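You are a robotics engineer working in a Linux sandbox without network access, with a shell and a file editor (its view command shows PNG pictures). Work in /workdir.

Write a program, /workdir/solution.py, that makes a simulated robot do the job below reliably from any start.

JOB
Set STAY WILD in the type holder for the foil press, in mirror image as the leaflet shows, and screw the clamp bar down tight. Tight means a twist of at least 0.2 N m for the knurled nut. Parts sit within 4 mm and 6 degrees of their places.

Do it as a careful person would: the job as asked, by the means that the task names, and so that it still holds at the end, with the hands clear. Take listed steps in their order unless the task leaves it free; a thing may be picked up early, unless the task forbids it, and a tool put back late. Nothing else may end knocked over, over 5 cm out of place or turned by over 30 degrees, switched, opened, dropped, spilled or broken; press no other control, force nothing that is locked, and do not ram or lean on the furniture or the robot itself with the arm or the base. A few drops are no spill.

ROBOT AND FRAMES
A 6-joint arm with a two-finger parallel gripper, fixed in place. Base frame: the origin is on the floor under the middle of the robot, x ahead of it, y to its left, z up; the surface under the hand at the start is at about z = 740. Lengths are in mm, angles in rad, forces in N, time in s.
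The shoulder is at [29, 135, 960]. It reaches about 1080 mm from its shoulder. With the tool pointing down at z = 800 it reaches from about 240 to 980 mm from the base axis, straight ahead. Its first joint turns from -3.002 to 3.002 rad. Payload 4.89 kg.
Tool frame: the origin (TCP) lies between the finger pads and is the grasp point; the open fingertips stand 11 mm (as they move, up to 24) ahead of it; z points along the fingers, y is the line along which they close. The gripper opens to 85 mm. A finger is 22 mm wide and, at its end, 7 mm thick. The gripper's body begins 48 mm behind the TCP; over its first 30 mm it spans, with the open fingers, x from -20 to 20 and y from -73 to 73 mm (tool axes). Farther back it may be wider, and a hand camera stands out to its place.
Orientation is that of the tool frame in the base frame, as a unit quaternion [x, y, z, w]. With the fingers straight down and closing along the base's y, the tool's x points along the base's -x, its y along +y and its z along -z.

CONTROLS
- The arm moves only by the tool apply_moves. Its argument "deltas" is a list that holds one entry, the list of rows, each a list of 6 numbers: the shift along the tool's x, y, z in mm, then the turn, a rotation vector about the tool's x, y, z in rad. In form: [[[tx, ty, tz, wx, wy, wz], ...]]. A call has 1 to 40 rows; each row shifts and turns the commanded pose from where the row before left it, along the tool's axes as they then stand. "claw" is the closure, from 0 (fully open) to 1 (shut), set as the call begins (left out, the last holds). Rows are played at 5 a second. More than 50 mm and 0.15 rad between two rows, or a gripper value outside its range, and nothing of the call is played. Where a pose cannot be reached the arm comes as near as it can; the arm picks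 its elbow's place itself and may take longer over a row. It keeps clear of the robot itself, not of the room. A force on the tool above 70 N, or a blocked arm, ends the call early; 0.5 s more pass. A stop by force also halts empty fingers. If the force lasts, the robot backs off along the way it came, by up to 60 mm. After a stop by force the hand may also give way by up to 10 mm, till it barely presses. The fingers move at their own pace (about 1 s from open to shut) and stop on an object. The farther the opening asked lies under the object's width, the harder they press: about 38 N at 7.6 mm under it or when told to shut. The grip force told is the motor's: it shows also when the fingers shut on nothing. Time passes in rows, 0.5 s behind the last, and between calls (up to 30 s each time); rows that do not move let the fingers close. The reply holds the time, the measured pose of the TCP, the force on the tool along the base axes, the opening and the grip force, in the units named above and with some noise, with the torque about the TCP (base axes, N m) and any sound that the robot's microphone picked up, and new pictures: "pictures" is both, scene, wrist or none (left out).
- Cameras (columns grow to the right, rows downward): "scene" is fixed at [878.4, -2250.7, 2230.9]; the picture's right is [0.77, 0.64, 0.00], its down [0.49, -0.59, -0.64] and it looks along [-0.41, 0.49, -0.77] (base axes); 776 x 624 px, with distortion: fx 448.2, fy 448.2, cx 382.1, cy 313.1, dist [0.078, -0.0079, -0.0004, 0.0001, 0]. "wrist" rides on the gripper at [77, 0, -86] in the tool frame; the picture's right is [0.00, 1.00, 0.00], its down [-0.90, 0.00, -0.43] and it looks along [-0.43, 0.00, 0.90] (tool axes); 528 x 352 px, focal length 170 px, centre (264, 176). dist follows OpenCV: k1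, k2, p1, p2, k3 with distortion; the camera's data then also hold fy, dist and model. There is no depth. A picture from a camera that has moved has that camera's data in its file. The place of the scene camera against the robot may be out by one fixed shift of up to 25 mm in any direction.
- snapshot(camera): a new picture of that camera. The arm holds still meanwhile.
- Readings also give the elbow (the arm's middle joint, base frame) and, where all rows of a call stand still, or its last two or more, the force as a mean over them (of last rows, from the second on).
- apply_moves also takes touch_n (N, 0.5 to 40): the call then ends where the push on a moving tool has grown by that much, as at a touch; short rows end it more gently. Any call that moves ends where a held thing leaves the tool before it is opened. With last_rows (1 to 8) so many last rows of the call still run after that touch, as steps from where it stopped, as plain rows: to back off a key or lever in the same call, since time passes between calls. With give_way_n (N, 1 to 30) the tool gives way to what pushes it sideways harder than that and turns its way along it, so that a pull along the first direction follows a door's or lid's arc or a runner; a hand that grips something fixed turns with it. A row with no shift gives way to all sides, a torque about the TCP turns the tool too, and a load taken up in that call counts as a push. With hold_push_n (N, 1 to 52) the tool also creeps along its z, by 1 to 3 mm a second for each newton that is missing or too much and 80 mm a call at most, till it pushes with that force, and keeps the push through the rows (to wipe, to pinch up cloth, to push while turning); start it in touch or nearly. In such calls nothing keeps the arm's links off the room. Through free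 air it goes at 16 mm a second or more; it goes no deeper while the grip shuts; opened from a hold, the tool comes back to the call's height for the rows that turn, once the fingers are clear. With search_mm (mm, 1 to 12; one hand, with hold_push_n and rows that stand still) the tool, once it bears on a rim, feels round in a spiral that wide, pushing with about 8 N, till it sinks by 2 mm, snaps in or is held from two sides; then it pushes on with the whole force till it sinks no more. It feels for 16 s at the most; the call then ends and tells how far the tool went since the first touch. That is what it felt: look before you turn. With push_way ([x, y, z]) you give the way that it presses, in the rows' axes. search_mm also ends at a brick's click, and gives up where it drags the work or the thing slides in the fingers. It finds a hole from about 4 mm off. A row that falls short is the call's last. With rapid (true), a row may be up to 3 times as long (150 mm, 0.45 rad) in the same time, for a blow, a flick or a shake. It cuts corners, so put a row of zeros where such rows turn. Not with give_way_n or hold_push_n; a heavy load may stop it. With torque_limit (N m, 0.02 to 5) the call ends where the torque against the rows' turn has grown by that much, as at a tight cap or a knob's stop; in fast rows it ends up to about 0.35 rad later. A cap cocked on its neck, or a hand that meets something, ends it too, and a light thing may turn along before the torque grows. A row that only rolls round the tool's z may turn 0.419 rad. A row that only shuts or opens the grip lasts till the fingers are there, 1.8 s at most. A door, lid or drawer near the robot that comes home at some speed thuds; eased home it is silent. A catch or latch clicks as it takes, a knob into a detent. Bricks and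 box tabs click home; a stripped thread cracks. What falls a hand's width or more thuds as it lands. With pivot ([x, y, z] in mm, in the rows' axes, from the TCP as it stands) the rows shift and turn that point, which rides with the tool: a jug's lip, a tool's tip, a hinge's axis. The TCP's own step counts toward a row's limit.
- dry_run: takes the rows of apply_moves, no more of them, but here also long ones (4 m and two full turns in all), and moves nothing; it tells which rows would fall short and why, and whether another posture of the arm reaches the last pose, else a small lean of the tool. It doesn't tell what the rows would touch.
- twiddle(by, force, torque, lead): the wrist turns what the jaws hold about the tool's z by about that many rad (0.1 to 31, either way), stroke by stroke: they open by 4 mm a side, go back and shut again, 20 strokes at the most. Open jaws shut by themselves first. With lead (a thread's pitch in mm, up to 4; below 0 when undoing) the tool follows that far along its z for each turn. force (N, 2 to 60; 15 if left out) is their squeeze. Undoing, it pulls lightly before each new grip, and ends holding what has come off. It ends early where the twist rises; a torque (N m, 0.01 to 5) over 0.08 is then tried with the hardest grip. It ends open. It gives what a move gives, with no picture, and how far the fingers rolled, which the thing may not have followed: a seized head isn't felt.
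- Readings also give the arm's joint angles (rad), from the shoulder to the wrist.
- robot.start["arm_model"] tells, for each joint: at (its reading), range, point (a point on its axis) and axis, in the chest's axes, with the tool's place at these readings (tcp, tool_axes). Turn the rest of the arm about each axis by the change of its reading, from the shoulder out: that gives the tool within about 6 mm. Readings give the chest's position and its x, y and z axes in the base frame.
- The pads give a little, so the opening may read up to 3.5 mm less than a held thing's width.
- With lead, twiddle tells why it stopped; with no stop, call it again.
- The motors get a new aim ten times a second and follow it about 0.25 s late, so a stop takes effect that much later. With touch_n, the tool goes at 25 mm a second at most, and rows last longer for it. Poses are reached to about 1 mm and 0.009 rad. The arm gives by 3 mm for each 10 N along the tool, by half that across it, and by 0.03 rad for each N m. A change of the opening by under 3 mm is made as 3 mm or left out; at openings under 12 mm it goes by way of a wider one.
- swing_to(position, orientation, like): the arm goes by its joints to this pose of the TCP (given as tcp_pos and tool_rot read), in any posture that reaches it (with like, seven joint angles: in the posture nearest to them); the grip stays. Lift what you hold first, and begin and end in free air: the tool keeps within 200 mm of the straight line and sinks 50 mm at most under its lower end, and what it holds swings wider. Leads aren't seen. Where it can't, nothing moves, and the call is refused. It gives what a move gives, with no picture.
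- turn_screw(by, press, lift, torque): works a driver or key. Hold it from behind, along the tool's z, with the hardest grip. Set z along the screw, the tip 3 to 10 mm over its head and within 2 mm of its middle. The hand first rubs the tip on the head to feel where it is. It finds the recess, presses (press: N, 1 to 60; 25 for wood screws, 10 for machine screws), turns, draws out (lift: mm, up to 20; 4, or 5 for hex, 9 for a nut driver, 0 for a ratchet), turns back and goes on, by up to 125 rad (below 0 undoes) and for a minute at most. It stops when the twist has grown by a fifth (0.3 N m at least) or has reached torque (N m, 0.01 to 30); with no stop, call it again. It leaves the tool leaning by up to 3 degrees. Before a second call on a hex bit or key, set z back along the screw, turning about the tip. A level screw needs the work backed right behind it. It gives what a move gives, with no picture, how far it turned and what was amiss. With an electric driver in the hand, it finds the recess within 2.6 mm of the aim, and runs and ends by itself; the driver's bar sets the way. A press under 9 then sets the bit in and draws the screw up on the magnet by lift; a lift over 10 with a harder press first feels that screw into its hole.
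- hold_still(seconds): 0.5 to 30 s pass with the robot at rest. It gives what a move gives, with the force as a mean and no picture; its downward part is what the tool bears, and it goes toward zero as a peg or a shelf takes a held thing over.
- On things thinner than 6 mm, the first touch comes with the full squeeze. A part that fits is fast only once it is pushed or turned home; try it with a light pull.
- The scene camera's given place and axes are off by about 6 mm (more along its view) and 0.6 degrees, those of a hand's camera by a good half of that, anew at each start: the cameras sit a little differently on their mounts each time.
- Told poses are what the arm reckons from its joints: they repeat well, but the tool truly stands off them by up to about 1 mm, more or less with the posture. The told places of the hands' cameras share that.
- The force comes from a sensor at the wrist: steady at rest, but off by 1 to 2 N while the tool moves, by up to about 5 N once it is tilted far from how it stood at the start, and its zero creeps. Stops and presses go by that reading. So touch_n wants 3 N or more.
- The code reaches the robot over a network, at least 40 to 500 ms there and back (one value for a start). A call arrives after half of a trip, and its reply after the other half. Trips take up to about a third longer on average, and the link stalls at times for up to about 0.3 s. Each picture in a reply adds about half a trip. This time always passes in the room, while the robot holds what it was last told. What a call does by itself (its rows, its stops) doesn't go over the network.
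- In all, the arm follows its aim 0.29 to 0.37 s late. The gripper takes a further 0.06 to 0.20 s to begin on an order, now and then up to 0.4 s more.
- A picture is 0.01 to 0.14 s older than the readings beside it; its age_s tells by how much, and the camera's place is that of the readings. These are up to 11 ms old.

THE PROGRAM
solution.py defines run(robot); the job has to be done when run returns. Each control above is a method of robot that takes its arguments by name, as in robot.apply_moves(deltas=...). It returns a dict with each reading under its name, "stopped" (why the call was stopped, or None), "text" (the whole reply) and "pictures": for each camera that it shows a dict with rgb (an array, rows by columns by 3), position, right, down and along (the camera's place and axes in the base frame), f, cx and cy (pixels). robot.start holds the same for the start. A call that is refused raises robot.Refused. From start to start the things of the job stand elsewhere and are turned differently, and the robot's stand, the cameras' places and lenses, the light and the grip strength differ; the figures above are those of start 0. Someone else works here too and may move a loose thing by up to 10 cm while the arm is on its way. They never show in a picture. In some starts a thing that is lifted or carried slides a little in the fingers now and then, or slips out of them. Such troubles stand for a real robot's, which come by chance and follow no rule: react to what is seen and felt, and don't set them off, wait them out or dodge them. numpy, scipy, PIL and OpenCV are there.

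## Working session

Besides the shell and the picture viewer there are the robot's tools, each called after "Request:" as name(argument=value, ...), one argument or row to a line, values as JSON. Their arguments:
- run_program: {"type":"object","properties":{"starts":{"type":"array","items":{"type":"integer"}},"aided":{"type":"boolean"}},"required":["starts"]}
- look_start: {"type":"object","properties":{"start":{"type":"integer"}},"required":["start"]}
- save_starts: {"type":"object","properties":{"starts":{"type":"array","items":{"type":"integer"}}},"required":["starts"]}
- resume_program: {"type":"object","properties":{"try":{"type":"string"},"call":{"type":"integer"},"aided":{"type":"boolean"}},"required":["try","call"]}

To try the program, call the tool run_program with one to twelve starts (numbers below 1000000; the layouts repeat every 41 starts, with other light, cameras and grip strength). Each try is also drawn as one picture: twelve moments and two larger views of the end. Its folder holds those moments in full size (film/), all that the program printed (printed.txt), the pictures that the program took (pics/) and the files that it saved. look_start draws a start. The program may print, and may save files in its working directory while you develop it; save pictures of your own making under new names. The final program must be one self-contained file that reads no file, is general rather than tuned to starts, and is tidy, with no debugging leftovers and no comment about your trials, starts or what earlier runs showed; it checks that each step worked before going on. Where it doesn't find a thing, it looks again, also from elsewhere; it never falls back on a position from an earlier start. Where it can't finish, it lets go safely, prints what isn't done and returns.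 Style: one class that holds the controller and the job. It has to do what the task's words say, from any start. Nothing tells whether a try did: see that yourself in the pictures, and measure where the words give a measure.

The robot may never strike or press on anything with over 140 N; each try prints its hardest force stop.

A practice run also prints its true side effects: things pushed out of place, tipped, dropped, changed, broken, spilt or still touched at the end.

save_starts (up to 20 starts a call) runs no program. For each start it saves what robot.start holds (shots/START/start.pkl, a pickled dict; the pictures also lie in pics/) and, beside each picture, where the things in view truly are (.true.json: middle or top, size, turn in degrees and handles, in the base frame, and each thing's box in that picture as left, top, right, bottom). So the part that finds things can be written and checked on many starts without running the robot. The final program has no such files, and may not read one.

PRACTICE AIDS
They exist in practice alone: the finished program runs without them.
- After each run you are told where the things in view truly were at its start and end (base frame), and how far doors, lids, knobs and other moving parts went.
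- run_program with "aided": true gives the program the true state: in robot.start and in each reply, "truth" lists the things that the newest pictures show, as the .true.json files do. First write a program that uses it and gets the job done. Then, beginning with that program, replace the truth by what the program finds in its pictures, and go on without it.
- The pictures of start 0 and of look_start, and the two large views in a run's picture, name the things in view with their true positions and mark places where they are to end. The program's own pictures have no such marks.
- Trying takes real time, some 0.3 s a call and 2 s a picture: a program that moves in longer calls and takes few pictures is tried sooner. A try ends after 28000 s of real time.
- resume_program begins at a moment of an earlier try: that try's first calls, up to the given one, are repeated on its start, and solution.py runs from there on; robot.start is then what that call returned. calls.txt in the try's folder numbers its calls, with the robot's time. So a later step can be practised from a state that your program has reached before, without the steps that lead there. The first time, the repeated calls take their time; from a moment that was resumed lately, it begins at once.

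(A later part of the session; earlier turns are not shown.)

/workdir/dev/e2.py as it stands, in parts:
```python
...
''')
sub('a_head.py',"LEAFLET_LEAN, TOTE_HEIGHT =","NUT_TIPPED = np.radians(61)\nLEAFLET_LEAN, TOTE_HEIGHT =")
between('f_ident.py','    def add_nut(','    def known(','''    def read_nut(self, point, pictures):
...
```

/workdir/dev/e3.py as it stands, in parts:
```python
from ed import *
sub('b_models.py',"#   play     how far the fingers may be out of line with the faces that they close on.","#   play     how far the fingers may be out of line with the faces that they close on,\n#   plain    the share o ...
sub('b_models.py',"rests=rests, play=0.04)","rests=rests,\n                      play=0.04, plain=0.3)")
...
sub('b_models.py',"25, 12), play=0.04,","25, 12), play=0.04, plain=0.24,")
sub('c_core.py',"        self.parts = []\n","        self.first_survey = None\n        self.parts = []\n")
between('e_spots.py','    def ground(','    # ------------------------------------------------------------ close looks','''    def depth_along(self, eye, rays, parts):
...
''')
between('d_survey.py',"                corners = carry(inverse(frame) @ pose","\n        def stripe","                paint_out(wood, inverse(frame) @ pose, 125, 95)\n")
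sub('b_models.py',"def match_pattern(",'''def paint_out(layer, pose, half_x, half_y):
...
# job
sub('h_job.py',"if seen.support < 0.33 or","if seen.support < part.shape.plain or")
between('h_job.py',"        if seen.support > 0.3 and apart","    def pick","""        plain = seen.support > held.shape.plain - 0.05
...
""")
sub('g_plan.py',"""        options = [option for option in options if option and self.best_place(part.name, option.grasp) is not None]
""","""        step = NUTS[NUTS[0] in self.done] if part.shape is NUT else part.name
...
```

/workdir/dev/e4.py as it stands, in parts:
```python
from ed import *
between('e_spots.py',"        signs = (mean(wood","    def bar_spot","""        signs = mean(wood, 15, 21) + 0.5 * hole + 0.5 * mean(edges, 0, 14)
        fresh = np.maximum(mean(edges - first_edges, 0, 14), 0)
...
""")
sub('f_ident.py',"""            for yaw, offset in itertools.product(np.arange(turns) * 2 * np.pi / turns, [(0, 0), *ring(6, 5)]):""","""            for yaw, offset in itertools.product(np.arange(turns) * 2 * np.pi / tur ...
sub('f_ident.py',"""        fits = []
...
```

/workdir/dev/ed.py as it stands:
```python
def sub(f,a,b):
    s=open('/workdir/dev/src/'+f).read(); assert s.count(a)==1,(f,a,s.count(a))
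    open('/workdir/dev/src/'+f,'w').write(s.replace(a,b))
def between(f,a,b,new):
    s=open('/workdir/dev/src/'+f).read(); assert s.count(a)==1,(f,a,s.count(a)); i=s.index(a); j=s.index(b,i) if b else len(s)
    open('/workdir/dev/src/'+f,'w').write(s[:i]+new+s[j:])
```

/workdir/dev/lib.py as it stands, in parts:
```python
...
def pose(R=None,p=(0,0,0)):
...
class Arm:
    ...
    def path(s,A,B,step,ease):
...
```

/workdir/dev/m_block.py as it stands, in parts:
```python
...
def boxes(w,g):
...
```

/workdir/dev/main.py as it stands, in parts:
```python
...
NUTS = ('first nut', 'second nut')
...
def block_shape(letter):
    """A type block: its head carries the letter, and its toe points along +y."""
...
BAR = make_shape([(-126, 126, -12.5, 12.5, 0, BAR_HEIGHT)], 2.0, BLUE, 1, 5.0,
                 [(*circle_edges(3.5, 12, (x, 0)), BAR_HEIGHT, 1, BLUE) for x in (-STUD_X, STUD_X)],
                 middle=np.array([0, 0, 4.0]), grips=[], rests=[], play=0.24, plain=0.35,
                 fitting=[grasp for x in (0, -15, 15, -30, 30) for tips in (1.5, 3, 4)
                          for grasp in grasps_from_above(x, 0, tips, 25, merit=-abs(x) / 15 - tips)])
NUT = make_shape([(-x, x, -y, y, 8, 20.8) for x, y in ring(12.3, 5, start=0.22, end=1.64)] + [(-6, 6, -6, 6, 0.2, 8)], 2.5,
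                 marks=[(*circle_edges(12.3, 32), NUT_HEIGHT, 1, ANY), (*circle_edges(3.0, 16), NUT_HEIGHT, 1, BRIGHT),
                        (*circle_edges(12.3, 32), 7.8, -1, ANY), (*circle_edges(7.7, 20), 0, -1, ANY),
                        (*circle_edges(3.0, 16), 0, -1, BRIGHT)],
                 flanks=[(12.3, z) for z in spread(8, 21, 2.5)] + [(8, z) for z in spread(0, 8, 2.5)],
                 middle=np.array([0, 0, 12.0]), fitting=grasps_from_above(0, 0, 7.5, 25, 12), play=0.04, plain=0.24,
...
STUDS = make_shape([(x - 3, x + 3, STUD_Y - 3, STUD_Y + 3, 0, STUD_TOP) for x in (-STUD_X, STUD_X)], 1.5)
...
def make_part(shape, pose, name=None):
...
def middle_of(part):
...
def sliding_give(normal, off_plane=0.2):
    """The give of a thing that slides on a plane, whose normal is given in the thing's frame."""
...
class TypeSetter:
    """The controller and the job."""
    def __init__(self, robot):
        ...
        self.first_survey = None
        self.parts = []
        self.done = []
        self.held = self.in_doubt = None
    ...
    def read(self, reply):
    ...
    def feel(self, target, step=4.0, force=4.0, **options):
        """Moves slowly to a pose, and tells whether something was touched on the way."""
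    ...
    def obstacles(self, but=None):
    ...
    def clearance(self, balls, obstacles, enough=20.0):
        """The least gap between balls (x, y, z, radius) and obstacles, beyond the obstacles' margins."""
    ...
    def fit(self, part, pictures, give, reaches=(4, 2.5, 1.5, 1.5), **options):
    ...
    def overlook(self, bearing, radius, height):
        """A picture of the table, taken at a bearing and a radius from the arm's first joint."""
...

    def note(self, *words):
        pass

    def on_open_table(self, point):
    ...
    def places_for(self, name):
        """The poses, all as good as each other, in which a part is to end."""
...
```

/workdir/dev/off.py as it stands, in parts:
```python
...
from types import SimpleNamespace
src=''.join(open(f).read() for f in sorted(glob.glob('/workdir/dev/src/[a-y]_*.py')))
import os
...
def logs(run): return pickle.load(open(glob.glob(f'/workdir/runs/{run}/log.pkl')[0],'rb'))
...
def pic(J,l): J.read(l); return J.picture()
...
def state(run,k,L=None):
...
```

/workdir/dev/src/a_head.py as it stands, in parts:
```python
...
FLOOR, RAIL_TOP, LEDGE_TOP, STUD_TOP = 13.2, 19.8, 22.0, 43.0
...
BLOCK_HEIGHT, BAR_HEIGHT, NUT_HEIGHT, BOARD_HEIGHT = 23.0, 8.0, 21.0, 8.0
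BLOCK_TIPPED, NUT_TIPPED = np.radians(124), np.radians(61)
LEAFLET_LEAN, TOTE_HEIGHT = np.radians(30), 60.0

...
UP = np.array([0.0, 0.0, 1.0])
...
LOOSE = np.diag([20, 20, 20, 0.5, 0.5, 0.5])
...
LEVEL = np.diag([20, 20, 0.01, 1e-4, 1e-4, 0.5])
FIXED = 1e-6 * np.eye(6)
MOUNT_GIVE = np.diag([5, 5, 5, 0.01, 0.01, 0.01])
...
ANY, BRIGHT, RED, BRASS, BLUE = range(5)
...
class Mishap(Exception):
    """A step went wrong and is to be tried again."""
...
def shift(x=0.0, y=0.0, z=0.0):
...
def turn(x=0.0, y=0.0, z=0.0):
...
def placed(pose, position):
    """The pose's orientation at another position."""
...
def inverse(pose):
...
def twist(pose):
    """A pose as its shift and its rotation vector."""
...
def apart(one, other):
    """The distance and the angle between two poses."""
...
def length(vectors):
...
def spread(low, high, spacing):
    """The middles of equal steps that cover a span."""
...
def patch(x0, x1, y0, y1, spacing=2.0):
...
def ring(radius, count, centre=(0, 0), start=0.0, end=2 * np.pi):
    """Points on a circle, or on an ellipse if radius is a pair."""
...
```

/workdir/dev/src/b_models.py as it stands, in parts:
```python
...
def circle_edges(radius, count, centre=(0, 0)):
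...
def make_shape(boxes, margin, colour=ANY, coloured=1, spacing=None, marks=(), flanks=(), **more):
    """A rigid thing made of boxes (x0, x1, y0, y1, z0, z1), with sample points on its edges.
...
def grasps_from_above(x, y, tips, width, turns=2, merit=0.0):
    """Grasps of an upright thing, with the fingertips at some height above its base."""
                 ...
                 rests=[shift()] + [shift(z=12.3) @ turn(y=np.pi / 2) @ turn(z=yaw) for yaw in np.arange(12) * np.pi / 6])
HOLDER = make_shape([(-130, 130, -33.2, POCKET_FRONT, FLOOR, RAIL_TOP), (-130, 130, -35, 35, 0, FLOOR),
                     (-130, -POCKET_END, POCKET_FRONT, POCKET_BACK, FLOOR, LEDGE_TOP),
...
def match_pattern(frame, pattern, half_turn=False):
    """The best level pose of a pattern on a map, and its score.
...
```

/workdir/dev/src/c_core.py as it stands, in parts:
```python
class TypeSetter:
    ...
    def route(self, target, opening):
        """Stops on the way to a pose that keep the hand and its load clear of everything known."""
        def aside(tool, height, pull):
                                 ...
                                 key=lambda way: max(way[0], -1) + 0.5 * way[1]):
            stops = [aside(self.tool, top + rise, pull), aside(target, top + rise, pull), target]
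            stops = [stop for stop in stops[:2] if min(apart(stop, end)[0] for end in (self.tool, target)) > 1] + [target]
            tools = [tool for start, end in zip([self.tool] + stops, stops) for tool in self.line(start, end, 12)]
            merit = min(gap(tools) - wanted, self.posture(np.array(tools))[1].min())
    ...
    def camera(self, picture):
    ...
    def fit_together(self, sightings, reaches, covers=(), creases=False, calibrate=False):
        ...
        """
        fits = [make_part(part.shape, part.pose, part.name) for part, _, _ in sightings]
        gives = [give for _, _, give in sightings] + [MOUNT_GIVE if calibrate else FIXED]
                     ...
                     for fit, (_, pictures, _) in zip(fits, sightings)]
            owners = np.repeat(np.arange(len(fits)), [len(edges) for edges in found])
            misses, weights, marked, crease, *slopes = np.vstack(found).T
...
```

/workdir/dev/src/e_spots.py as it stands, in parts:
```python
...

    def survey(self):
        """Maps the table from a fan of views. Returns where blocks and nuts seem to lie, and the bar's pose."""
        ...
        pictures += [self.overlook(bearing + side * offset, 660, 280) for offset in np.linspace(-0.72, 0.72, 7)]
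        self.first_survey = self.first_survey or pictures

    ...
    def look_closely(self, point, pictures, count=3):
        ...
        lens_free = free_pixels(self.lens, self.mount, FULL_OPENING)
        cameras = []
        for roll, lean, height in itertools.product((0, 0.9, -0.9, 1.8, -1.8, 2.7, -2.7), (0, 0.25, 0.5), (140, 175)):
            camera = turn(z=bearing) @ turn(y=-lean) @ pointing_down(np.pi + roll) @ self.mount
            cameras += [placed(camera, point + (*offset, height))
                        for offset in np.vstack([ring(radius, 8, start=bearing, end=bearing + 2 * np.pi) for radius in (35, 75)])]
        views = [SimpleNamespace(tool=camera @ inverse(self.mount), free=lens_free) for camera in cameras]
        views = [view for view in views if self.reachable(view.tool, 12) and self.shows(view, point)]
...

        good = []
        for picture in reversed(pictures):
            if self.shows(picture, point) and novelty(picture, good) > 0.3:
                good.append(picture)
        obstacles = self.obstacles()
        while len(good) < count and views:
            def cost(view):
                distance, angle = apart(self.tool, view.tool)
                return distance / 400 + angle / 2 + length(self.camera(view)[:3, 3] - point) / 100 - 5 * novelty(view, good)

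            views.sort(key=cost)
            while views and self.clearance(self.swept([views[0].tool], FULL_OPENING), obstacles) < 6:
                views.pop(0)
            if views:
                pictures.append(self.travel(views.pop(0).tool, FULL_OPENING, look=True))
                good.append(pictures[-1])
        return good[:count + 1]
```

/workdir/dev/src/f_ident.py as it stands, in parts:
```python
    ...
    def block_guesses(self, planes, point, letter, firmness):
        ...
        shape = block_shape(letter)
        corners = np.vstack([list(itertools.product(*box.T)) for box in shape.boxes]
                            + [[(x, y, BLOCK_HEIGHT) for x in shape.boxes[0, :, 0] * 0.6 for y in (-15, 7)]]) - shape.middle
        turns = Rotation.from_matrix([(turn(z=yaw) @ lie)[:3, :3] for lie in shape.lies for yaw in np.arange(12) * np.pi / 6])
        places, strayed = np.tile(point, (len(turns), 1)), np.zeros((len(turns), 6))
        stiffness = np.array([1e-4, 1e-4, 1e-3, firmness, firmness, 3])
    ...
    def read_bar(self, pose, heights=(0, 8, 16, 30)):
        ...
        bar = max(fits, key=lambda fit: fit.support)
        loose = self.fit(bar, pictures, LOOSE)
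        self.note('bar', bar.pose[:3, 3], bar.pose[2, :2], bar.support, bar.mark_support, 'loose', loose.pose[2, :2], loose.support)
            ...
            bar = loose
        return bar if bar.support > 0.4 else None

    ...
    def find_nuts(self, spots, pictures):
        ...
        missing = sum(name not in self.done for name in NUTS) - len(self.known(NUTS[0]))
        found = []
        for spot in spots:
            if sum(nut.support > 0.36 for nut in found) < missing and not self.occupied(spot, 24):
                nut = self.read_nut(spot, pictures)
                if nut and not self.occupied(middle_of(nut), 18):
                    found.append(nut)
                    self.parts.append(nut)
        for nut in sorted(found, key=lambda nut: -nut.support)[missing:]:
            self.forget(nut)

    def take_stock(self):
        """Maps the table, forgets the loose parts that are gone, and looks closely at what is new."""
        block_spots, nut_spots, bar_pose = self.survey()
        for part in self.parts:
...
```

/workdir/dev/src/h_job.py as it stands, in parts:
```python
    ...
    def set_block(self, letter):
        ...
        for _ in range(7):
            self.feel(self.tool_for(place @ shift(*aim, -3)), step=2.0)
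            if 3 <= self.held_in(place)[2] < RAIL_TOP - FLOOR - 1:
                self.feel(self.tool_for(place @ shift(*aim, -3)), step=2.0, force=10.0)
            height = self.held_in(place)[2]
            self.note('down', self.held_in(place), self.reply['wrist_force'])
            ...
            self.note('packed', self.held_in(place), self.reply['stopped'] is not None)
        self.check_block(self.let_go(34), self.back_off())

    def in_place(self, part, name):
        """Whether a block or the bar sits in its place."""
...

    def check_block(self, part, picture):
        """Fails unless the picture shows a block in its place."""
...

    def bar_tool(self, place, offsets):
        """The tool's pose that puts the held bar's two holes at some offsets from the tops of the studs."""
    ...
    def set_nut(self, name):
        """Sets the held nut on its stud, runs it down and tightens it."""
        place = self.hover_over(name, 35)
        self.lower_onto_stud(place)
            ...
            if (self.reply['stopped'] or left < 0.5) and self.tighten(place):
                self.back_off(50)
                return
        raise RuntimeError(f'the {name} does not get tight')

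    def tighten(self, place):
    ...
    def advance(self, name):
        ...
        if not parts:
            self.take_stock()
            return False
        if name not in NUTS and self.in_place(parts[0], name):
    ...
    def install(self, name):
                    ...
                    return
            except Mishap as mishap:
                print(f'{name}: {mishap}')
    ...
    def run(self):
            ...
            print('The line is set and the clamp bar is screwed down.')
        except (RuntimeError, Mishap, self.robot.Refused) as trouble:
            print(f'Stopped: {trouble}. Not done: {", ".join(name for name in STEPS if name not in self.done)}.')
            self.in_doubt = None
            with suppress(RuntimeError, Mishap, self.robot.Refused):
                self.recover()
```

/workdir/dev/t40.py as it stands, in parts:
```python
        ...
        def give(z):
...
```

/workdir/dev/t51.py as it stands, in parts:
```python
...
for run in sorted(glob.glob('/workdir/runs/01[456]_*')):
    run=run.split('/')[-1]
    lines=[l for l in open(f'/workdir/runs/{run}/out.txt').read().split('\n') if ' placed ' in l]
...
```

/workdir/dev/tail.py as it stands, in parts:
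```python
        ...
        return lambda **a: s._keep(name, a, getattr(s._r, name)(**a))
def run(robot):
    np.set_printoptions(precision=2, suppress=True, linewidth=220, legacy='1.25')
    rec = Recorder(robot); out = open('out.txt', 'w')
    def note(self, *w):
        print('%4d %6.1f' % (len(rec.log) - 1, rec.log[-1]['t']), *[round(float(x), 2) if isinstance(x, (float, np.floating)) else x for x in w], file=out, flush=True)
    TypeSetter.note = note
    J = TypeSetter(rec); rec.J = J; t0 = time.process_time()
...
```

```bash
cd /workdir/dev; sed -i "s#    run=run.split('/')\[-1\]#    if not os.path.exists(run+'/state.pkl'): continue\n    run=run.split('/')[-1]#" t51.py; python t51.py 2>&1 | sed 's/np.float64//g'
```

```text
209
014_start23 bar [0.56 0.08 0.56 0.08] [ 0.3   1.53  0.17 -0.   -0.   -0.01] [ 0.3   1.53  0.17 -0.   -0.   -0.01]
014_start0 bar [0.59 0.29 0.59 0.29] [ 0.31 -0.44  0.24  0.    0.   -0.01] [-0.31  0.44  0.24 -0.   -0.   -0.01]
014_start20 * [0.6  0.49 0.6  0.51] [ 0.74 -0.41  0.01 -0.   -0.   -0.01] [ 0.48 -0.42  0.66 -0.   -0.   -0.01]
014_start20 A [0.61 0.55 0.59 0.55] [ 0.86 -0.43 -0.07 -0.   -0.   -0.01] [ 0.47 -0.45  0.66 -0.    0.   -0.01]
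014_start27 bar [0.62 0.21 0.62 0.21] [ 0.42 -0.63  0.22  0.    0.   -0.  ] [-0.42  0.63  0.22 -0.   -0.   -0.  ]
014_start16 W [0.62 0.6  0.63 0.61] [ 0.73 -0.02  0.27  0.   -0.   -0.01] [ 0.33  0.08  0.9   0.    0.01 -0.01]
016_start1 * [0.62 0.62 0.64 0.63] [ 0.11 -0.31  0.12  0.   -0.    0.  ] [-0.68 -0.27  1.78  0.    0.01  0.  ]
014_start0 W [0.63 0.63 0.63 0.62] [-0.4   0.12  0.04  0.   -0.   -0.01] [-0.48  0.11 -0.29 -0.    0.   -0.  ]

016_start17 D [0.85 0.91 0.83 0.92] [-2.75 -0.74  0.1   0.    0.    0.  ] [-2.57 -0.79  0.75 -0.    0.    0.  ]
014_start16 D [0.59 0.65 0.65 0.68] [-2.12 -0.24  0.21  0.   -0.   -0.04] [-2.69 -0.18  1.31  0.   -0.   -0.04]
014_start0 D [0.73 0.73 0.72 0.71] [-2.1   0.01 -0.03 -0.    0.    0.03] [-2.25  0.03 -0.37  0.   -0.    0.03]
014_start3 D [0.82 0.83 0.82 0.85] [-2.08  0.18  0.13 -0.    0.    0.01] [-1.64  0.12  0.93 -0.   -0.    0.01]
015_start11 D [0.83 0.88 0.81 0.88] [-1.96 -0.54  0.1   0.   -0.    0.  ] [-1.98 -0.55  0.32 -0.   -0.    0.  ]
014_start15 D [0.76 0.8  0.77 0.81] [-1.81 -0.85  0.09 -0.   -0.    0.  ] [-1.85 -0.85  0.19  0.    0.    0.  ]
014_start0 T [0.73 0.67 0.72 0.66] [-1.81 -0.65  0.06  0.    0.    0.01] [-2.24 -0.59 -0.8   0.   -0.    0.01]
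016_start14 D [0.75 0.74 0.76 0.76] [-1.87 -0.27  0.23  0.    0.    0.02] [-1.57 -0.41  0.72 -0.01 -0.    0.03]

015_start11 L [0.69 0.84 0.75 0.78] [ 0.29  0.51  0.01  0.   -0.   -0.01] [ 1.65  0.63 -3.28  0.01  0.    0.01]
014_start23 L [0.73 0.87 0.7  0.89] [-1.79 -0.54  0.03  0.   -0.    0.  ] [-2.71 -0.5   1.72 -0.   -0.   -0.  ]
014_start16 D [0.59 0.65 0.65 0.68] [-2.12 -0.24  0.21  0.   -0.   -0.04] [-2.69 -0.18  1.31  0.   -0.   -0.04]
016_start17 D [0.85 0.91 0.83 0.92] [-2.75 -0.74  0.1   0.    0.    0.  ] [-2.57 -0.79  0.75 -0.    0.    0.  ]
014_start0 * [0.65 0.59 0.59 0.62] [ 0.01  0.02 -0.09 -0.    0.    0.01] [1.29 0.1  2.45 0.01 0.   0.01]
015_start1 D [0.7  0.7  0.7  0.72] [-1.29 -0.11  0.08 -0.   -0.   -0.02] [-2.05 -0.09  1.53  0.    0.   -0.02]
014_start0 T [0.73 0.67 0.72 0.66] [-1.81 -0.65  0.06  0.    0.    0.01] [-2.24 -0.59 -0.8   0.   -0.    0.01]
014_start0 D [0.73 0.73 0.72 0.71] [-2.1   0.01 -0.03 -0.    0.    0.03] [-2.25  0.03 -0.37  0.   -0.    0.03]

014_start10 D [0.62 0.68 0.64 0.69] [-1.13  0.04  0.18  0.   -0.   -0.05] [-1.79 -0.08  1.15 -0.01  0.   -0.05]
014_start0 S [0.71 0.64 0.71 0.65] [-0.92 -0.31  0.03  0.   -0.   -0.05] [-0.82 -0.3  -0.04  0.   -0.   -0.05]
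014_start20 S [0.67 0.58 0.65 0.58] [-0.16 -0.81  0.05  0.   -0.   -0.05] [-0.48 -0.82  0.49  0.    0.01 -0.06]
014_start0 L [0.66 0.67 0.64 0.71] [-0.55  0.12  0.08  0.   -0.   -0.05] [-0.54  0.27 -1.5   0.    0.   -0.01]
```

```bash
cd /workdir/dev; cat > e20.py <<'EOF'
from ed import *
# 1 bar
between('f_ident.py',"        loose = self.fit(bar, pictures, LOOSE)","        return bar if bar.support > 0.4","        self.note('bar', bar.pose[:3, 3], bar.pose[2, :2], bar.support, bar.mark_support)\n")
# 2 nuts in solids
sub('f_ident.py',"""                if nut and not self.occupied(middle_of(nut), 18):
""","""                if (nut and not self.occupied(middle_of(nut), 18)
                        and self.clearance(np.array([[*middle_of(nut), 2]]), self.obstacles()) > 0):
""")
# 3 surveys
between('e_spots.py',"    def survey(self):","        self.first_survey =",'''    def survey(self, swing, reach):
        """Maps the table from a fan of views, which may be swung round and moved outwards.

        Returns where blocks and nuts seem to lie, and the bar's pose.
        """
        bearing = self.bearing(self.holder.pose[:3, 3])
        side = np.copysign(1, self.bearing(self.tool[:3, 3]) - bearing)
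        fan = [(offset, 540, 420) for offset in np.linspace(0.9, -0.9, 6)]
        fan += [(offset, 660, 280) for offset in np.linspace(-0.72, 0.72, 7)]
        pictures = [self.overlook(bearing + side * offset + swing, radius + reach, height)
                    for offset, radius, height in fan]
''')
sub('f_ident.py',"""    def take_stock(self):
""","""    def take_stock(self, swing, reach):
""")
sub('f_ident.py',"self.survey()","self.survey(swing, reach)")
s=open('src/f_ident.py').read()
s+='''
    def search(self, name):
        """Takes stock, each time from other viewpoints and in the end afresh, until a part for a step is known."""
        for attempt, (swing, reach) in enumerate([(0, 0), (0.15, -80), (-0.15, 50), (0, -150)]):
            if attempt == 2:
                self.parts = [part for part in self.parts if part.shape is not BAR and not hasattr(part, 'readings')]
            self.take_stock(swing, reach)
            if self.known(name):
                return
        raise RuntimeError(f'{name} was not found')

'''
open('src/f_ident.py','w').write(s)
sub('h_job.py',"            self.take_stock()\n","            self.search(name)\n")
# 4
sub('h_job.py',"self.hover_over(name, 35)","self.hover_over(name, 24)")
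# 5
sub('h_job.py',"""            self.feel(self.tool_for(place @ shift(*aim, -3)), step=2.0)
            if 3 <= self.held_in(place)[2] < RAIL_TOP - FLOOR - 1:
                self.feel(self.tool_for(place @ shift(*aim, -3)), step=2.0, force=10.0)
""","""            below = self.tool_for(place @ shift(*aim, -6))
            if not self.feel(below, step=2.0):
                raise Mishap('the block does not meet the holder')
            if 3 <= self.held_in(place)[2] < RAIL_TOP - FLOOR - 1:
                self.feel(below, step=2.0, force=10.0)
""")
sub('h_job.py',"""        self.check_block(self.let_go(34), self.back_off())
""","""        self.let_go(34)
        self.check_block(letter, place)
""")
between('h_job.py',"    def check_block(","    def bar_tool(",'''    def check_block(self, letter, place):
        """Backs off, and fails unless a block is seen in its place."""
        block = make_part(block_shape(letter), place)
        seen = self.fit(block, [self.back_off()], sliding_give(UP, 0.5), (5, 3, 2, 1.5), covers=self.obstacles())
        self.note('placed', letter, seen.support, seen.mark_support, seen.count, twist(inverse(place) @ seen.pose))
        if max(seen.support, seen.mark_support) < 0.4 or not self.in_place(seen, letter):
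            raise Mishap('the block does not sit in its place')

''')
sub('h_job.py',"""                self.back_off(50)
                return
        raise RuntimeError(f'the {name} does not get tight')
""","""                return self.check_nut(place)
        raise RuntimeError(f'the {name} does not get tight')

    def check_nut(self, place):
        \"\"\"Backs off, and fails unless a nut is seen right down on the bar; in doubt it is looked at from more sides.\"\"\"
        def is_down(pictures):
            nut = self.fit(make_part(NUT, place), pictures, ON_STUD, (5, 3, 2, 1.5))
            self.note('nut seat', len(pictures), nut.support, nut.pose[2, 3] - place[2, 3])
            return nut.support > NUT.plain and nut.pose[2, 3] < place[2, 3] + 3

        if not is_down([self.back_off(50)]) and not is_down(self.look_closely(place[:3, 3] + 12 * UP, [])):
            raise RuntimeError('the nut binds before it is down on the bar')
""")
sub('a_head.py',"FIXED = 1e-6","ON_STUD = np.diag([0.3, 0.3, 5, 1e-4, 1e-4, 1e-4])\nFIXED = 1e-6")
# 6
sub('h_job.py',"            except Mishap as mishap:","            except (Mishap, self.robot.Refused) as mishap:")
sub('h_job.py',"except (RuntimeError, Mishap, self.robot.Refused) as trouble:","except Exception as trouble:")
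sub('h_job.py',"with suppress(RuntimeError, Mishap, self.robot.Refused):","with suppress(Exception):")
EOF
python e20.py; tail -c 900 src/f_ident.py; grep -n "look_closely" src/*.py | cut -c1-150
```

```text
(lump)
        self.find_nuts(nut_spots[:16 if 'bar' in self.done else 4], pictures)
        if 'bar' not in self.done and not self.known('bar'):
            self.parts += filter(None, [self.read_bar(bar_pose)])
        self.note('stock', *[f'{p.name}{middle_of(p).round().astype(int)}/{np.degrees(np.arccos(min(1, p.pose[2, 2]))):.0f}' for p in self.parts])


    def search(self, name):
        """Takes stock, each time from other viewpoints and in the end afresh, until a part for a step is known."""
        for attempt, (swing, reach) in enumerate([(0, 0), (0.15, -80), (-0.15, 50), (0, -150)]):
            if attempt == 2:
                self.parts = [part for part in self.parts if part.shape is not BAR and not hasattr(part, 'readings')]
            self.take_stock(swing, reach)
            if self.known(name):
                return
        raise RuntimeError(f'{name} was not found')

src/e_spots.py:88:    def look_closely(self, point, pictures, count=3):
src/f_ident.py:104:            views = self.look_closely(points[0] + 12 * UP, pictures, count)
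src/f_ident.py:118:        pictures = [picture for end in ends for picture in self.look_closely(end, [], 2)]
src/f_ident.py:140:            readings = self.read_block(point, self.look_closely(point, pictures, count), thorough=count > 3)
src/f_ident.py:197:        views = [(spot + 12 * UP, self.look_closely(spot + 12 * UP, pictures)) for spot in block_spots]
src/h_job.py:258:        if not is_down([self.back_off(50)]) and not is_down(self.look_closely(place[:3, 3] + 12 * UP, [])):
```

```bash
cd /workdir; awk '$1>300' runs/016_start1/out.txt | grep -E "nut |MISHAP|stock|confirm" | awk '!/ nut [35] / || $0 ~ /0\.[3-9][0-9]* [0-9]+ loose/' | cut -c1-200 | head -40; python - <<'EOF'
import sys; sys.path.insert(0,'/workdir/dev')
from off import *
J,L=state('016_start1',300)
print([J.places_for(n)[0][:3,3] for n in NUTS])
EOF
```

```text
 308 1016.3 nut 3 [538.74 301.99 740.  ] [537.27 299.04 760.86] 180.0 0.59 204 loose 177.45 0.59
 308 1016.3 stock nut[537 299 749]/180
 308 1016.3 detour nut skew 0 -2.28 45 25 45.0 0.0
 309 1031.6 confirm nut 0.55 0.55 68 [ 0.05 -0.04 -0.   -0.    0.    0.  ]
 310 1035.1 confirm nut 0.61 0.61 68 [ 0.78 -0.45 -0.01 -0.    0.    0.  ]
 313 1045.1 hold nut [0.51 0.33 0.34] 52 slid [ 0.84 -0.09 -0.03 -0.    0.    0.  ]
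 322 1073.6 nut 5 [636.9  384.28 760.46] [643.78 374.11 760.68] 90.0 0.4 326 loose 91.06 0.4
 322 1073.6 detour nut skew 0 -0.01 45 25 30.0 1.0
 323 1088.1 confirm nut 0.55 0.55 48 [ 0.03  0.31 -0.54 -0.03  0.    0.  ]
 324 1091.6 confirm nut 0.47 0.47 48 [-0.02 -1.48  1.36 -0.08 -0.    0.  ]
 325 1093.1 confirm nut 0.49 0.49 48 [ 0.   -0.21 -0.06 -0.08 -0.    0.  ]
 326 1094.5 confirm nut 0.56 0.56 48 [ 0.01 -0.47 -0.38 -0.09 -0.    0.  ]
 329 1103.6 hold nut [0.47 0.47 0.42] 32 slid [ 0.03  0.01  1.12 -0.    0.    0.  ]
 336 1122.8 nut 3 [642.91 374.66 761.32] [642.51 375.06 747.25] 0.0 0.54 135 loose 3.29 0.55
 337 1131.0 confirm nut 0.61 0.61 48 [ 0.   -0.13  0.01 -0.    0.   -0.  ]
 338 1134.3 confirm nut 0.67 0.67 48 [0.07 0.03 0.01 0.   0.   0.  ]
 342 1145.3 INJECT second nut 0.72 [-71.84  70.67  92.92]
 343 1147.1 MISHAP second nut dropped for the test [627.6 568.7 854.8]
 393 1391.4 stock
 425 1551.3 nut 0 [789.97 820.41 740.  ] [789.97 820.41 740.  ] 0.0 0.0 0 loose 0.0 0.0
 432 1592.7 nut 4 [533.38 145.88 740.  ] [537.79 162.92 752.4 ] 90.0 0.23 220 loose 99.98 0.17
 438 1641.4 stock
 456 1715.8 nut 5 [481.66 460.25 760.83] [484.15 459.66 773.85] 90.0 0.3 312 loose 89.81 0.29
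 487 1912.4 stock
 505 1986.2 nut 5 [481.66 460.25 760.83] [483.42 460.36 772.87] 90.0 0.3 311 loose 89.39 0.31
 538 2184.6 stock
 586 2416.8 nut 0 [863.69 743.83 740.  ] [863.69 743.83 740.  ] 0.0 0.0 0 loose 0.0 0.0
 589 2437.0 stock nut[487 472 767]/24
 589 2437.0 detour nut skew 0 -3.23 45 25 20.76 1.0
 590 2467.3 confirm nut 0.29 0.29 47 [ 2.23 -1.14 -0.98 -0.02  0.   -0.05]
 591 2470.8 confirm nut 0.38 0.38 46 [ 0.56  0.11 -0.24 -0.03 -0.   -0.08]
 592 2472.6 MISHAP second nut stopped in row 1: the force on the tool passed its limit at 70 N (the readings are from after the stop); the commanded pose is now the measured one [483.7 463.2 798.6]
[array([499.33, 438.03, 768.83]), array([623.86, 625.42, 768.83])]
```

```bash
cd /workdir/dev; cat > e21.py <<'EOF'
from ed import *
sub('f_ident.py',"""                self.parts = [part for part in self.parts if part.shape is not BAR and not hasattr(part, 'readings')]
""","""                self.parts = []
""")
sub('f_ident.py',"\n\n\n    def search(","\n\n    def search(")
between('f_ident.py',"        found = []\n        for spot in spots:","        for nut in sorted(found","""        solids = [part for part in self.obstacles() if part.shape is not STUDS]
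        found = []
        for spot in spots:
            if sum(nut.support > 0.36 for nut in found) < missing and not self.occupied(spot, 24):
                nut = self.read_nut(spot, pictures)
                if (nut and not self.occupied(middle_of(nut), 18)
                        and self.clearance(np.array([[*middle_of(nut), 2]]), solids) > 0):
                    found.append(nut)
                    self.parts.append(nut)
""")
EOF
python e21.py; cat > t52.py <<'EOF'
from off import *
import re
# clearance of all nuts that were kept in stock
for run in sorted(glob.glob('/workdir/runs/01[456]_*')):
    if not os.path.exists(run+'/state.pkl'): continue
    run=run.split('/')[-1]; L=logs(run); out=[]
    for l in open(f'/workdir/runs/{run}/out.txt'):
        if ' stock ' in l:
            k=int(l.split()[0])
            if k+1>=len(L): continue
            J,_=state(run,k,L)
            for p in J.parts:
                if p.shape is NUT:
                    solids=[o for o in J.obstacles(p) if o.shape is not STUDS]
                    out.append(round(float(J.clearance(np.array([[*middle_of(p),2]]),solids)),1))
    print(run,min(out,default=None),end='; ')
EOF
python t52.py
```

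```text
014_start0 7.8; 014_start10 7.7; 014_start15 7.5; 014_start16 8.9; 014_start18 8.3; 014_start20 8.2; 014_start23 8.3; 014_start27 7.7; 014_start3 8.1; 014_start4 0.0; 014_start6 7.4; 014_start9 8.8; 015_start1 8.9; 015_start11 8.0; 015_start2 4.7; 015_start5 7.0; 015_start7 8.1; 016_start1 -9.3; 016_start12 4.8; 016_start14 4.3; 016_start17 7.6; 016_start19 5.7; 016_start7 -4.8; 
```

```bash
cd /workdir; grep -E " stock " runs/016_start7/out.txt runs/014_start4/out.txt | cut -c1-260; awk '$1>395' runs/016_start7/out.txt | grep -v -E " nut [035] " | cut -c1-200 | head -30
```

```text
runs/016_start7/out.txt:  49  168.6 stock *[157 836 759]/0 W[207 799 759]/0 D[210 666 758]/0 L[376 865 751]/0 Y[316 609 755]/17 S[390 750 759]/0 A[595 378 758]/0 I[640 288 759]/0 T[732 232 759]/0 nut[783 289 760]/0 nut[657 387 760]/0 bar[743 396 760]/0
runs/016_start7/out.txt:  99  310.4 stock *[157 836 759]/0 W[207 799 759]/0 D[210 666 758]/0 L[376 865 751]/0 Y[316 609 755]/17 A[595 378 758]/0 I[640 288 759]/0 nut[783 289 760]/0 nut[657 387 760]/0 bar[743 396 760]/0 T[465 459 752]/180
runs/016_start7/out.txt: 174  560.7 stock *[157 836 759]/0 W[207 799 759]/0 D[210 666 758]/0 L[376 865 751]/0 I[640 288 759]/0 nut[783 289 760]/0 bar[743 396 760]/0 Y[397 583 751]/90 nut[619 339 760]/0
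runs/016_start7/out.txt: 232  726.4 stock W[207 799 759]/0 D[210 666 758]/0 L[376 865 751]/0 I[640 288 759]/0 nut[783 289 760]/0 bar[743 396 760]/0 nut[619 339 760]/0 *[303 667 759]/0
runs/016_start7/out.txt: 280  854.5 stock D[210 666 758]/0 L[376 865 751]/0 nut[783 289 760]/0 bar[743 396 760]/0 nut[619 339 760]/0 I[535 469 746]/90
runs/016_start7/out.txt: 384 1157.5 stock nut[619 339 760]/0 nut[596 373 760]/90
runs/016_start7/out.txt: 636 2366.7 stock nut[ 287 1039  740]/108
runs/014_start4/out.txt:  47  165.9 stock T[741 239 757]/0 I[670 286 757]/0 A[627 355 758]/0 L[395 706 757]/0 S[416 796 749]/90 W[329 723 757]/0 D[253 668 758]/0 *[226 849 757]/0 Y[117 804 756]/20 first nut[659 384 759]/0 bar[745 391 759]/1
runs/014_start4/out.txt: 246  687.9 stock first nut[659 384 759]/0 first nut[715 354 759]/0 bar[745 391 759]/3
runs/014_start4/out.txt: 335 1108.8 stock first nut[600 511 750]/32
runs/014_start4/out.txt: 363 1193.0 stock first nut[631 410 752]/0
runs/014_start4/out.txt: 395 1294.1 stock first nut[619 404 752]/0
runs/014_start4/out.txt: 435 1420.3 stock first nut[608 406 752]/0
runs/014_start4/out.txt: 476 1542.8 stock first nut[606 407 752]/0
 396 1203.5 closed 21.2 30.6 [0.93 0.02 0.2  0.   0.   0.01]
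 397 1205.6 put down True [597.01 363.31 760.3 ] 14.78
 398 1211.9 hold nut [0.3  0.27 0.17] 27 slid [-0.36 -0.65  0.18 -0.   -0.    0.  ]
 400 1216.3 touched down [ 0.49 -0.66  0.91]
 407 1237.1 detour nut skew 0 -0.05 45 25 30.0 1.0
 408 1254.5 confirm nut 0.5 0.5 48 [ 0.02 -1.15  1.01 -0.09  0.    0.  ]
 409 1257.6 confirm nut 0.48 0.48 48 [ 0.04  1.77 -0.59  0.03  0.   -0.  ]
 410 1258.8 confirm nut 0.48 0.48 48 [ 0.04 -0.03  0.12  0.01  0.   -0.  ]
 411 1260.3 closed 24.4 31.2 [ 0.5  0.3  0.2  0.  -0.   0. ]
 412 1262.4 put down True [618.21 363.73 748.  ] 59.87
 413 1266.8 hold nut [0.65 0.63 0.63] 32 slid [ 0.09 -0.01  0.79  0.    0.   -0.  ]
 415 1271.3 touched down [ 0.43 -0.12  0.65]
 421 1294.0 confirm nut 0.59 0.59 48 [ 0.12 -0.   -0.01 -0.    0.   -0.  ]
 422 1297.0 confirm nut 0.56 0.56 48 [ 0.26 -0.45  0.    0.    0.    0.  ]
 423 1298.5 closed 25.2 31.1 [ 0.92  0.07 -0.34  0.    0.   -0.  ]
 426 1305.7 INJECT second nut 0.86 [-126.26   37.9   101.46]
 427 1307.2 MISHAP second nut dropped for the test [562.6 628.4 861.7]
 442 1346.5 leaflet 0.65
 442 1346.5 tote 0.75
 466 1479.1 nut 4 [484.88 509.47 740.  ] [474.04 513.86 741.05] 0.0 0.14 182 loose 6.9 0.17
 470 1519.2 stock
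 483 1562.3 leaflet 0.67
 483 1562.3 tote 0.77
 492 1612.0 nut 4 [487.67 509.91 740.  ] [491.13 507.57 758.6 ] 90.0 0.16 226 loose 97.85 0.18
 514 1746.2 stock
 527 1788.3 leaflet 0.66
 527 1788.3 tote 0.78
 556 1961.1 stock
 569 2008.0 leaflet 0.65
 569 2008.0 tote 0.76
```

```bash
cd /workdir/dev; sed -i 's/\[\[\*middle_of(nut), 2\]\]/[[*middle_of(nut), 4]]/' src/f_ident.py; cat > final.py <<'EOF'
import re,glob,ast,sys
src=''.join(open(f).read() for f in sorted(glob.glob('/workdir/dev/src/[a-y]_*.py')))
src=src.replace("    def note(self, *words):\n        pass\n","")
src=''.join(l for l in src.splitlines(True) if not l.strip().startswith('self.note('))
src=re.sub(r'\n\n\n+(    \S)',r'\n\n\1',src)
src=re.sub(r'(\S)\n(    # -----)',r'\1\n\n\2',src)
src=re.sub(r'(\S)\n+(class |# -----)',r'\1\n\n\n\2',src)
src=src.rstrip('\n')+'\n\n\ndef run(robot):\n    TypeSetter(robot).run()\n'
open(sys.argv[1] if len(sys.argv)>1 else '/workdir/dev/final_out.py','w').write(src)
tree=ast.parse(src)
for i,l in enumerate(src.split('\n'),1):
    if len(l)>120: print(i,len(l),l)
words=re.findall(r'[A-Za-z_]\w*',src)
from collections import Counter
C=Counter(words)
for n in ast.walk(tree):
    if isinstance(n,(ast.FunctionDef,ast.ClassDef)) and C[n.name]<2: print('unused',n.name)
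    if isinstance(n,ast.Name) and isinstance(n.ctx,ast.Store) and C[n.id]<2: print('unused',n.id)
    if isinstance(n,ast.Attribute) and isinstance(n.ctx,ast.Store) and C[n.attr]<2: print('unused attr',n.attr)
    if isinstance(n,ast.alias) and C[n.asname or n.name]<2: print('unused import',n.name)
    if isinstance(n,ast.FunctionDef):
        st={m.id for m in ast.walk(n) if isinstance(m,ast.Name) and isinstance(m.ctx,ast.Store)}|{a.arg for a in n.args.args}
        ld={m.id for m in ast.walk(n) if isinstance(m,ast.Name) and isinstance(m.ctx,ast.Load)}
        for v in st-ld-{'_'}: print('unused local',n.name,v)
print(len(src.split('\n')),'lines')
EOF
python final.py
```

```text
329 123 NUT = make_shape([(-x, x, -y, y, 8, 20.8) for x, y in ring(12.3, 5, start=0.22, end=1.64)] + [(-6, 6, -6, 6, 0.2, 8)], 2.5,
336 129                         for yaw in np.arange(6) * np.pi / 6] + [(shift(z=10.5) @ turn(x=np.pi / 2), 21, patch(-5, 5, -5, 5, 1))],
338 122                  rests=[shift()] + [shift(z=12.3) @ turn(y=np.pi / 2) @ turn(z=yaw) for yaw in np.arange(12) * np.pi / 6])
596 122             stops = [stop for stop in stops[:2] if min(apart(stop, end)[0] for end in (self.tool, target)) > 1] + [target]
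704 121             strayed = np.concatenate([twist(inverse(part.pose) @ fit.pose) for fit, (part, _, _) in zip(fits, sightings)]
717 124                 fit.support, fit.mark_support, fit.crease_support = (agree[kind].sum() / (kind.sum() + 3) for kind in kinds)
813 128             return np.vstack([np.linspace(start, end, 60) + (0, side) for side in (-half, 0, half)]) * (1, np.sin(LEAFLET_LEAN))
889 124         return match_pattern(frame, [(blue, patch(-124, 124, -10, 10), 1), (blue, flanks, -1), (blue, ends, -0.5)], True)[0]
924 122         """Pictures of a point from different sides: those of the list that show it, and new ones, which join the list."""
931 130                         for offset in np.vstack([ring(radius, 8, start=bearing, end=bearing + 2 * np.pi) for radius in (35, 75)])]
949 124                 return distance / 400 + angle / 2 + length(self.camera(view)[:3, 3] - point) / 100 - 5 * novelty(view, good)
989 124                             + [[(x, y, BLOCK_HEIGHT) for x in shape.boxes[0, :, 0] * 0.6 for y in (-15, 7)]]) - shape.middle
990 126         turns = Rotation.from_matrix([(turn(z=yaw) @ lie)[:3, :3] for lie in shape.lies for yaw in np.arange(12) * np.pi / 6])
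1004 125         misfits = np.log1p((misses / 1.2) ** 2).mean(1) + np.repeat([0, 0.1, 0.1, 0.25, 0.25, 0.25], 12) + 0.01 * afloat ** 2
unused __init__
unused local clearance self
unused local unhidden self
unused local depth_along self
unused local bar_spot self
unused local all_grasps self
1648 lines
```

```bash
cd /workdir/dev; cat > e22.py <<'EOF'
from ed import *
between('b_models.py',"NUT = make_shape(","HOLDER = make_shape(",'''NUT = make_shape([(-x, x, -y, y, 8, 20.8) for x, y in ring(12.3, 5, start=0.22, end=1.64)]
                 + [(-6, 6, -6, 6, 0.2, 8)], 2.5,
                 marks=[(*circle_edges(12.3, 32), NUT_HEIGHT, 1, ANY), (*circle_edges(3.0, 16), NUT_HEIGHT, 1, BRIGHT),
                        (*circle_edges(12.3, 32), 7.8, -1, ANY), (*circle_edges(7.7, 20), 0, -1, ANY),
                        (*circle_edges(3.0, 16), 0, -1, BRIGHT)],
                 flanks=[(12.3, z) for z in spread(8, 21, 2.5)] + [(8, z) for z in spread(0, 8, 2.5)],
                 middle=np.array([0, 0, 12.0]), fitting=grasps_from_above(0, 0, 7.5, 25, 12), play=0.04, plain=0.24,
                 grips=[(shift(z=14.5) @ turn(z=yaw), 25, patch(-4, 4, -6.5, 6.5, 1)) for yaw in NUT_TURNS[:6]]
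                 + [(shift(z=10.5) @ turn(x=np.pi / 2), 21, patch(-5, 5, -5, 5, 1))],
                 lies=[turn(y=tilt) for tilt in (0, NUT_TIPPED, np.pi / 2, np.pi)],
                 rests=[shift()] + [shift(z=12.3) @ turn(y=np.pi / 2) @ turn(z=yaw) for yaw in NUT_TURNS])
''')
sub('a_head.py',"LEAFLET_LEAN, TOTE_HEIGHT","NUT_TURNS = np.arange(12) * np.pi / 6\nLEAFLET_LEAN, TOTE_HEIGHT")
sub('g_plan.py',"for yaw in np.arange(12) * np.pi / 6]","for yaw in NUT_TURNS]")
sub('c_core.py',"""            stops = [aside(self.tool, top + rise, pull), aside(target, top + rise, pull), target]
            stops = [stop for stop in stops[:2] if min(apart(stop, end)[0] for end in (self.tool, target)) > 1] + [target]
""","""            stops = [aside(end, top + rise, pull) for end in ends]
            stops = [stop for stop in stops if min(apart(stop, end)[0] for end in ends) > 1] + [target]
""")
sub('c_core.py',"""        obstacles = self.obstacles()
        wanted =""","""        obstacles, ends = self.obstacles(), (self.tool, target)
        wanted =""")
sub('c_core.py',"""            strayed = np.concatenate([twist(inverse(part.pose) @ fit.pose) for fit, (part, _, _) in zip(fits, sightings)]
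""","""            strayed = np.concatenate([twist(inverse(part.pose) @ fit.pose) for part, fit in zip(parts, fits)]
""")
between('c_core.py',"        fits = [make_part(part.shape, part.pose, part.name) for part, _, _ in sightings]","            owners =",'''        parts, views, gives = zip(*sightings)
        fits = [make_part(part.shape, part.pose, part.name) for part in parts]
        gives += (MOUNT_GIVE if calibrate else FIXED,)
        stiffness = block_diag(*[np.linalg.inv(give @ give.T) for give in gives])
        for reach in reaches:
            found = [np.vstack([self.measure_edges(picture, fit, reach, covers, creases) for picture in pictures]
                               + [np.zeros((0, 16))]) for fit, pictures in zip(fits, views)]
''')
sub('c_core.py',"""                fit.support, fit.mark_support, fit.crease_support = (agree[kind].sum() / (kind.sum() + 3) for kind in kinds)
""","""                shares = [agree[kind].sum() / (kind.sum() + 3) for kind in kinds]
                fit.support, fit.mark_support, fit.crease_support = shares
""")
sub('d_survey.py',"""            return np.vstack([np.linspace(start, end, 60) + (0, side) for side in (-half, 0, half)]) * (1, np.sin(LEAFLET_LEAN))
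""","""            lines = [np.linspace(start, end, 60) + (0, side) for side in (-half, 0, half)]
            return np.vstack(lines) * (1, np.sin(LEAFLET_LEAN))
""")
sub('e_spots.py',"""        return match_pattern(frame, [(blue, patch(-124, 124, -10, 10), 1), (blue, flanks, -1), (blue, ends, -0.5)], True)[0]
""","""        pattern = [(blue, patch(-124, 124, -10, 10), 1), (blue, flanks, -1), (blue, ends, -0.5)]
        return match_pattern(frame, pattern, True)[0]
""")
sub('e_spots.py',"Pictures of a point from different sides: those of the list that show it, and new ones, which join the list.","Pictures of a point from different sides: some from a list, and new ones, which join the list.")
sub('e_spots.py',"""        cameras = []
""","""        offsets = np.vstack([ring(radius, 8, start=bearing, end=bearing + 2 * np.pi) for radius in (35, 75)])
        cameras = []
""")
sub('e_spots.py',"""            cameras += [placed(camera, point + (*offset, height))
                        for offset in np.vstack([ring(radius, 8, start=bearing, end=bearing + 2 * np.pi) for radius in (35, 75)])]
""","""            cameras += [placed(camera, point + (*offset, height)) for offset in offsets]
""")
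between('e_spots.py',"        good = []\n","            while views and self.clearance",'''        def cost(view):
            distance, angle = apart(self.tool, view.tool)
            remoteness = length(self.camera(view)[:3, 3] - point)
            return distance / 400 + angle / 2 + remoteness / 100 - 5 * novelty(view, good)

        good = []
        for picture in reversed(pictures):
            if self.shows(picture, point) and novelty(picture, good) > 0.3:
                good.append(picture)
        obstacles = self.obstacles()
        while len(good) < count and views:
            views.sort(key=cost)
''')
between('f_ident.py',"        corners = np.vstack([list(itertools.product(*box.T))","        places, strayed =",'''        face = [(x, y, BLOCK_HEIGHT) for x in shape.boxes[0, :, 0] * 0.6 for y in (-15, 7)]
        corners = np.vstack([list(itertools.product(*box.T)) for box in shape.boxes] + [face]) - shape.middle
        yaws = np.arange(12) * np.pi / 6
        turns = Rotation.from_matrix([(turn(z=yaw) @ lie)[:3, :3] for lie in shape.lies for yaw in yaws])
''')
sub('f_ident.py',"""        misfits = np.log1p((misses / 1.2) ** 2).mean(1) + np.repeat([0, 0.1, 0.1, 0.25, 0.25, 0.25], 12) + 0.01 * afloat ** 2
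""","""        oddness = np.repeat([0, 0.1, 0.1, 0.25, 0.25, 0.25], len(yaws))
        misfits = np.log1p((misses / 1.2) ** 2).mean(1) + oddness + 0.01 * afloat ** 2
""")
for f,n in (('c_core.py','clearance'),('c_core.py','unhidden'),('e_spots.py','depth_along'),('e_spots.py','bar_spot'),('g_plan.py','all_grasps')):
    sub(f,f"    def {n}(self, ",f"    @staticmethod\n    def {n}(")
EOF
python e22.py; python final.py; ./build.sh d2.py; cat > t53.py <<'EOF'
from off import *
J,L=state('016_start12',100); p=pic(J,[l for l in L[:100] if l.get('pictures')][-1])
print(J.fit(J.holder,[p],LEVEL).support, len(J.route(shift(100,100,50)@J.tool,40)))
print(len(J.block_guesses(np.random.rand(30,4),np.array([500,300,750.]),'S',40)))
EOF
python t53.py
```

```text
unused __init__
1661 lines
0.0025077357039997874 2
3
```

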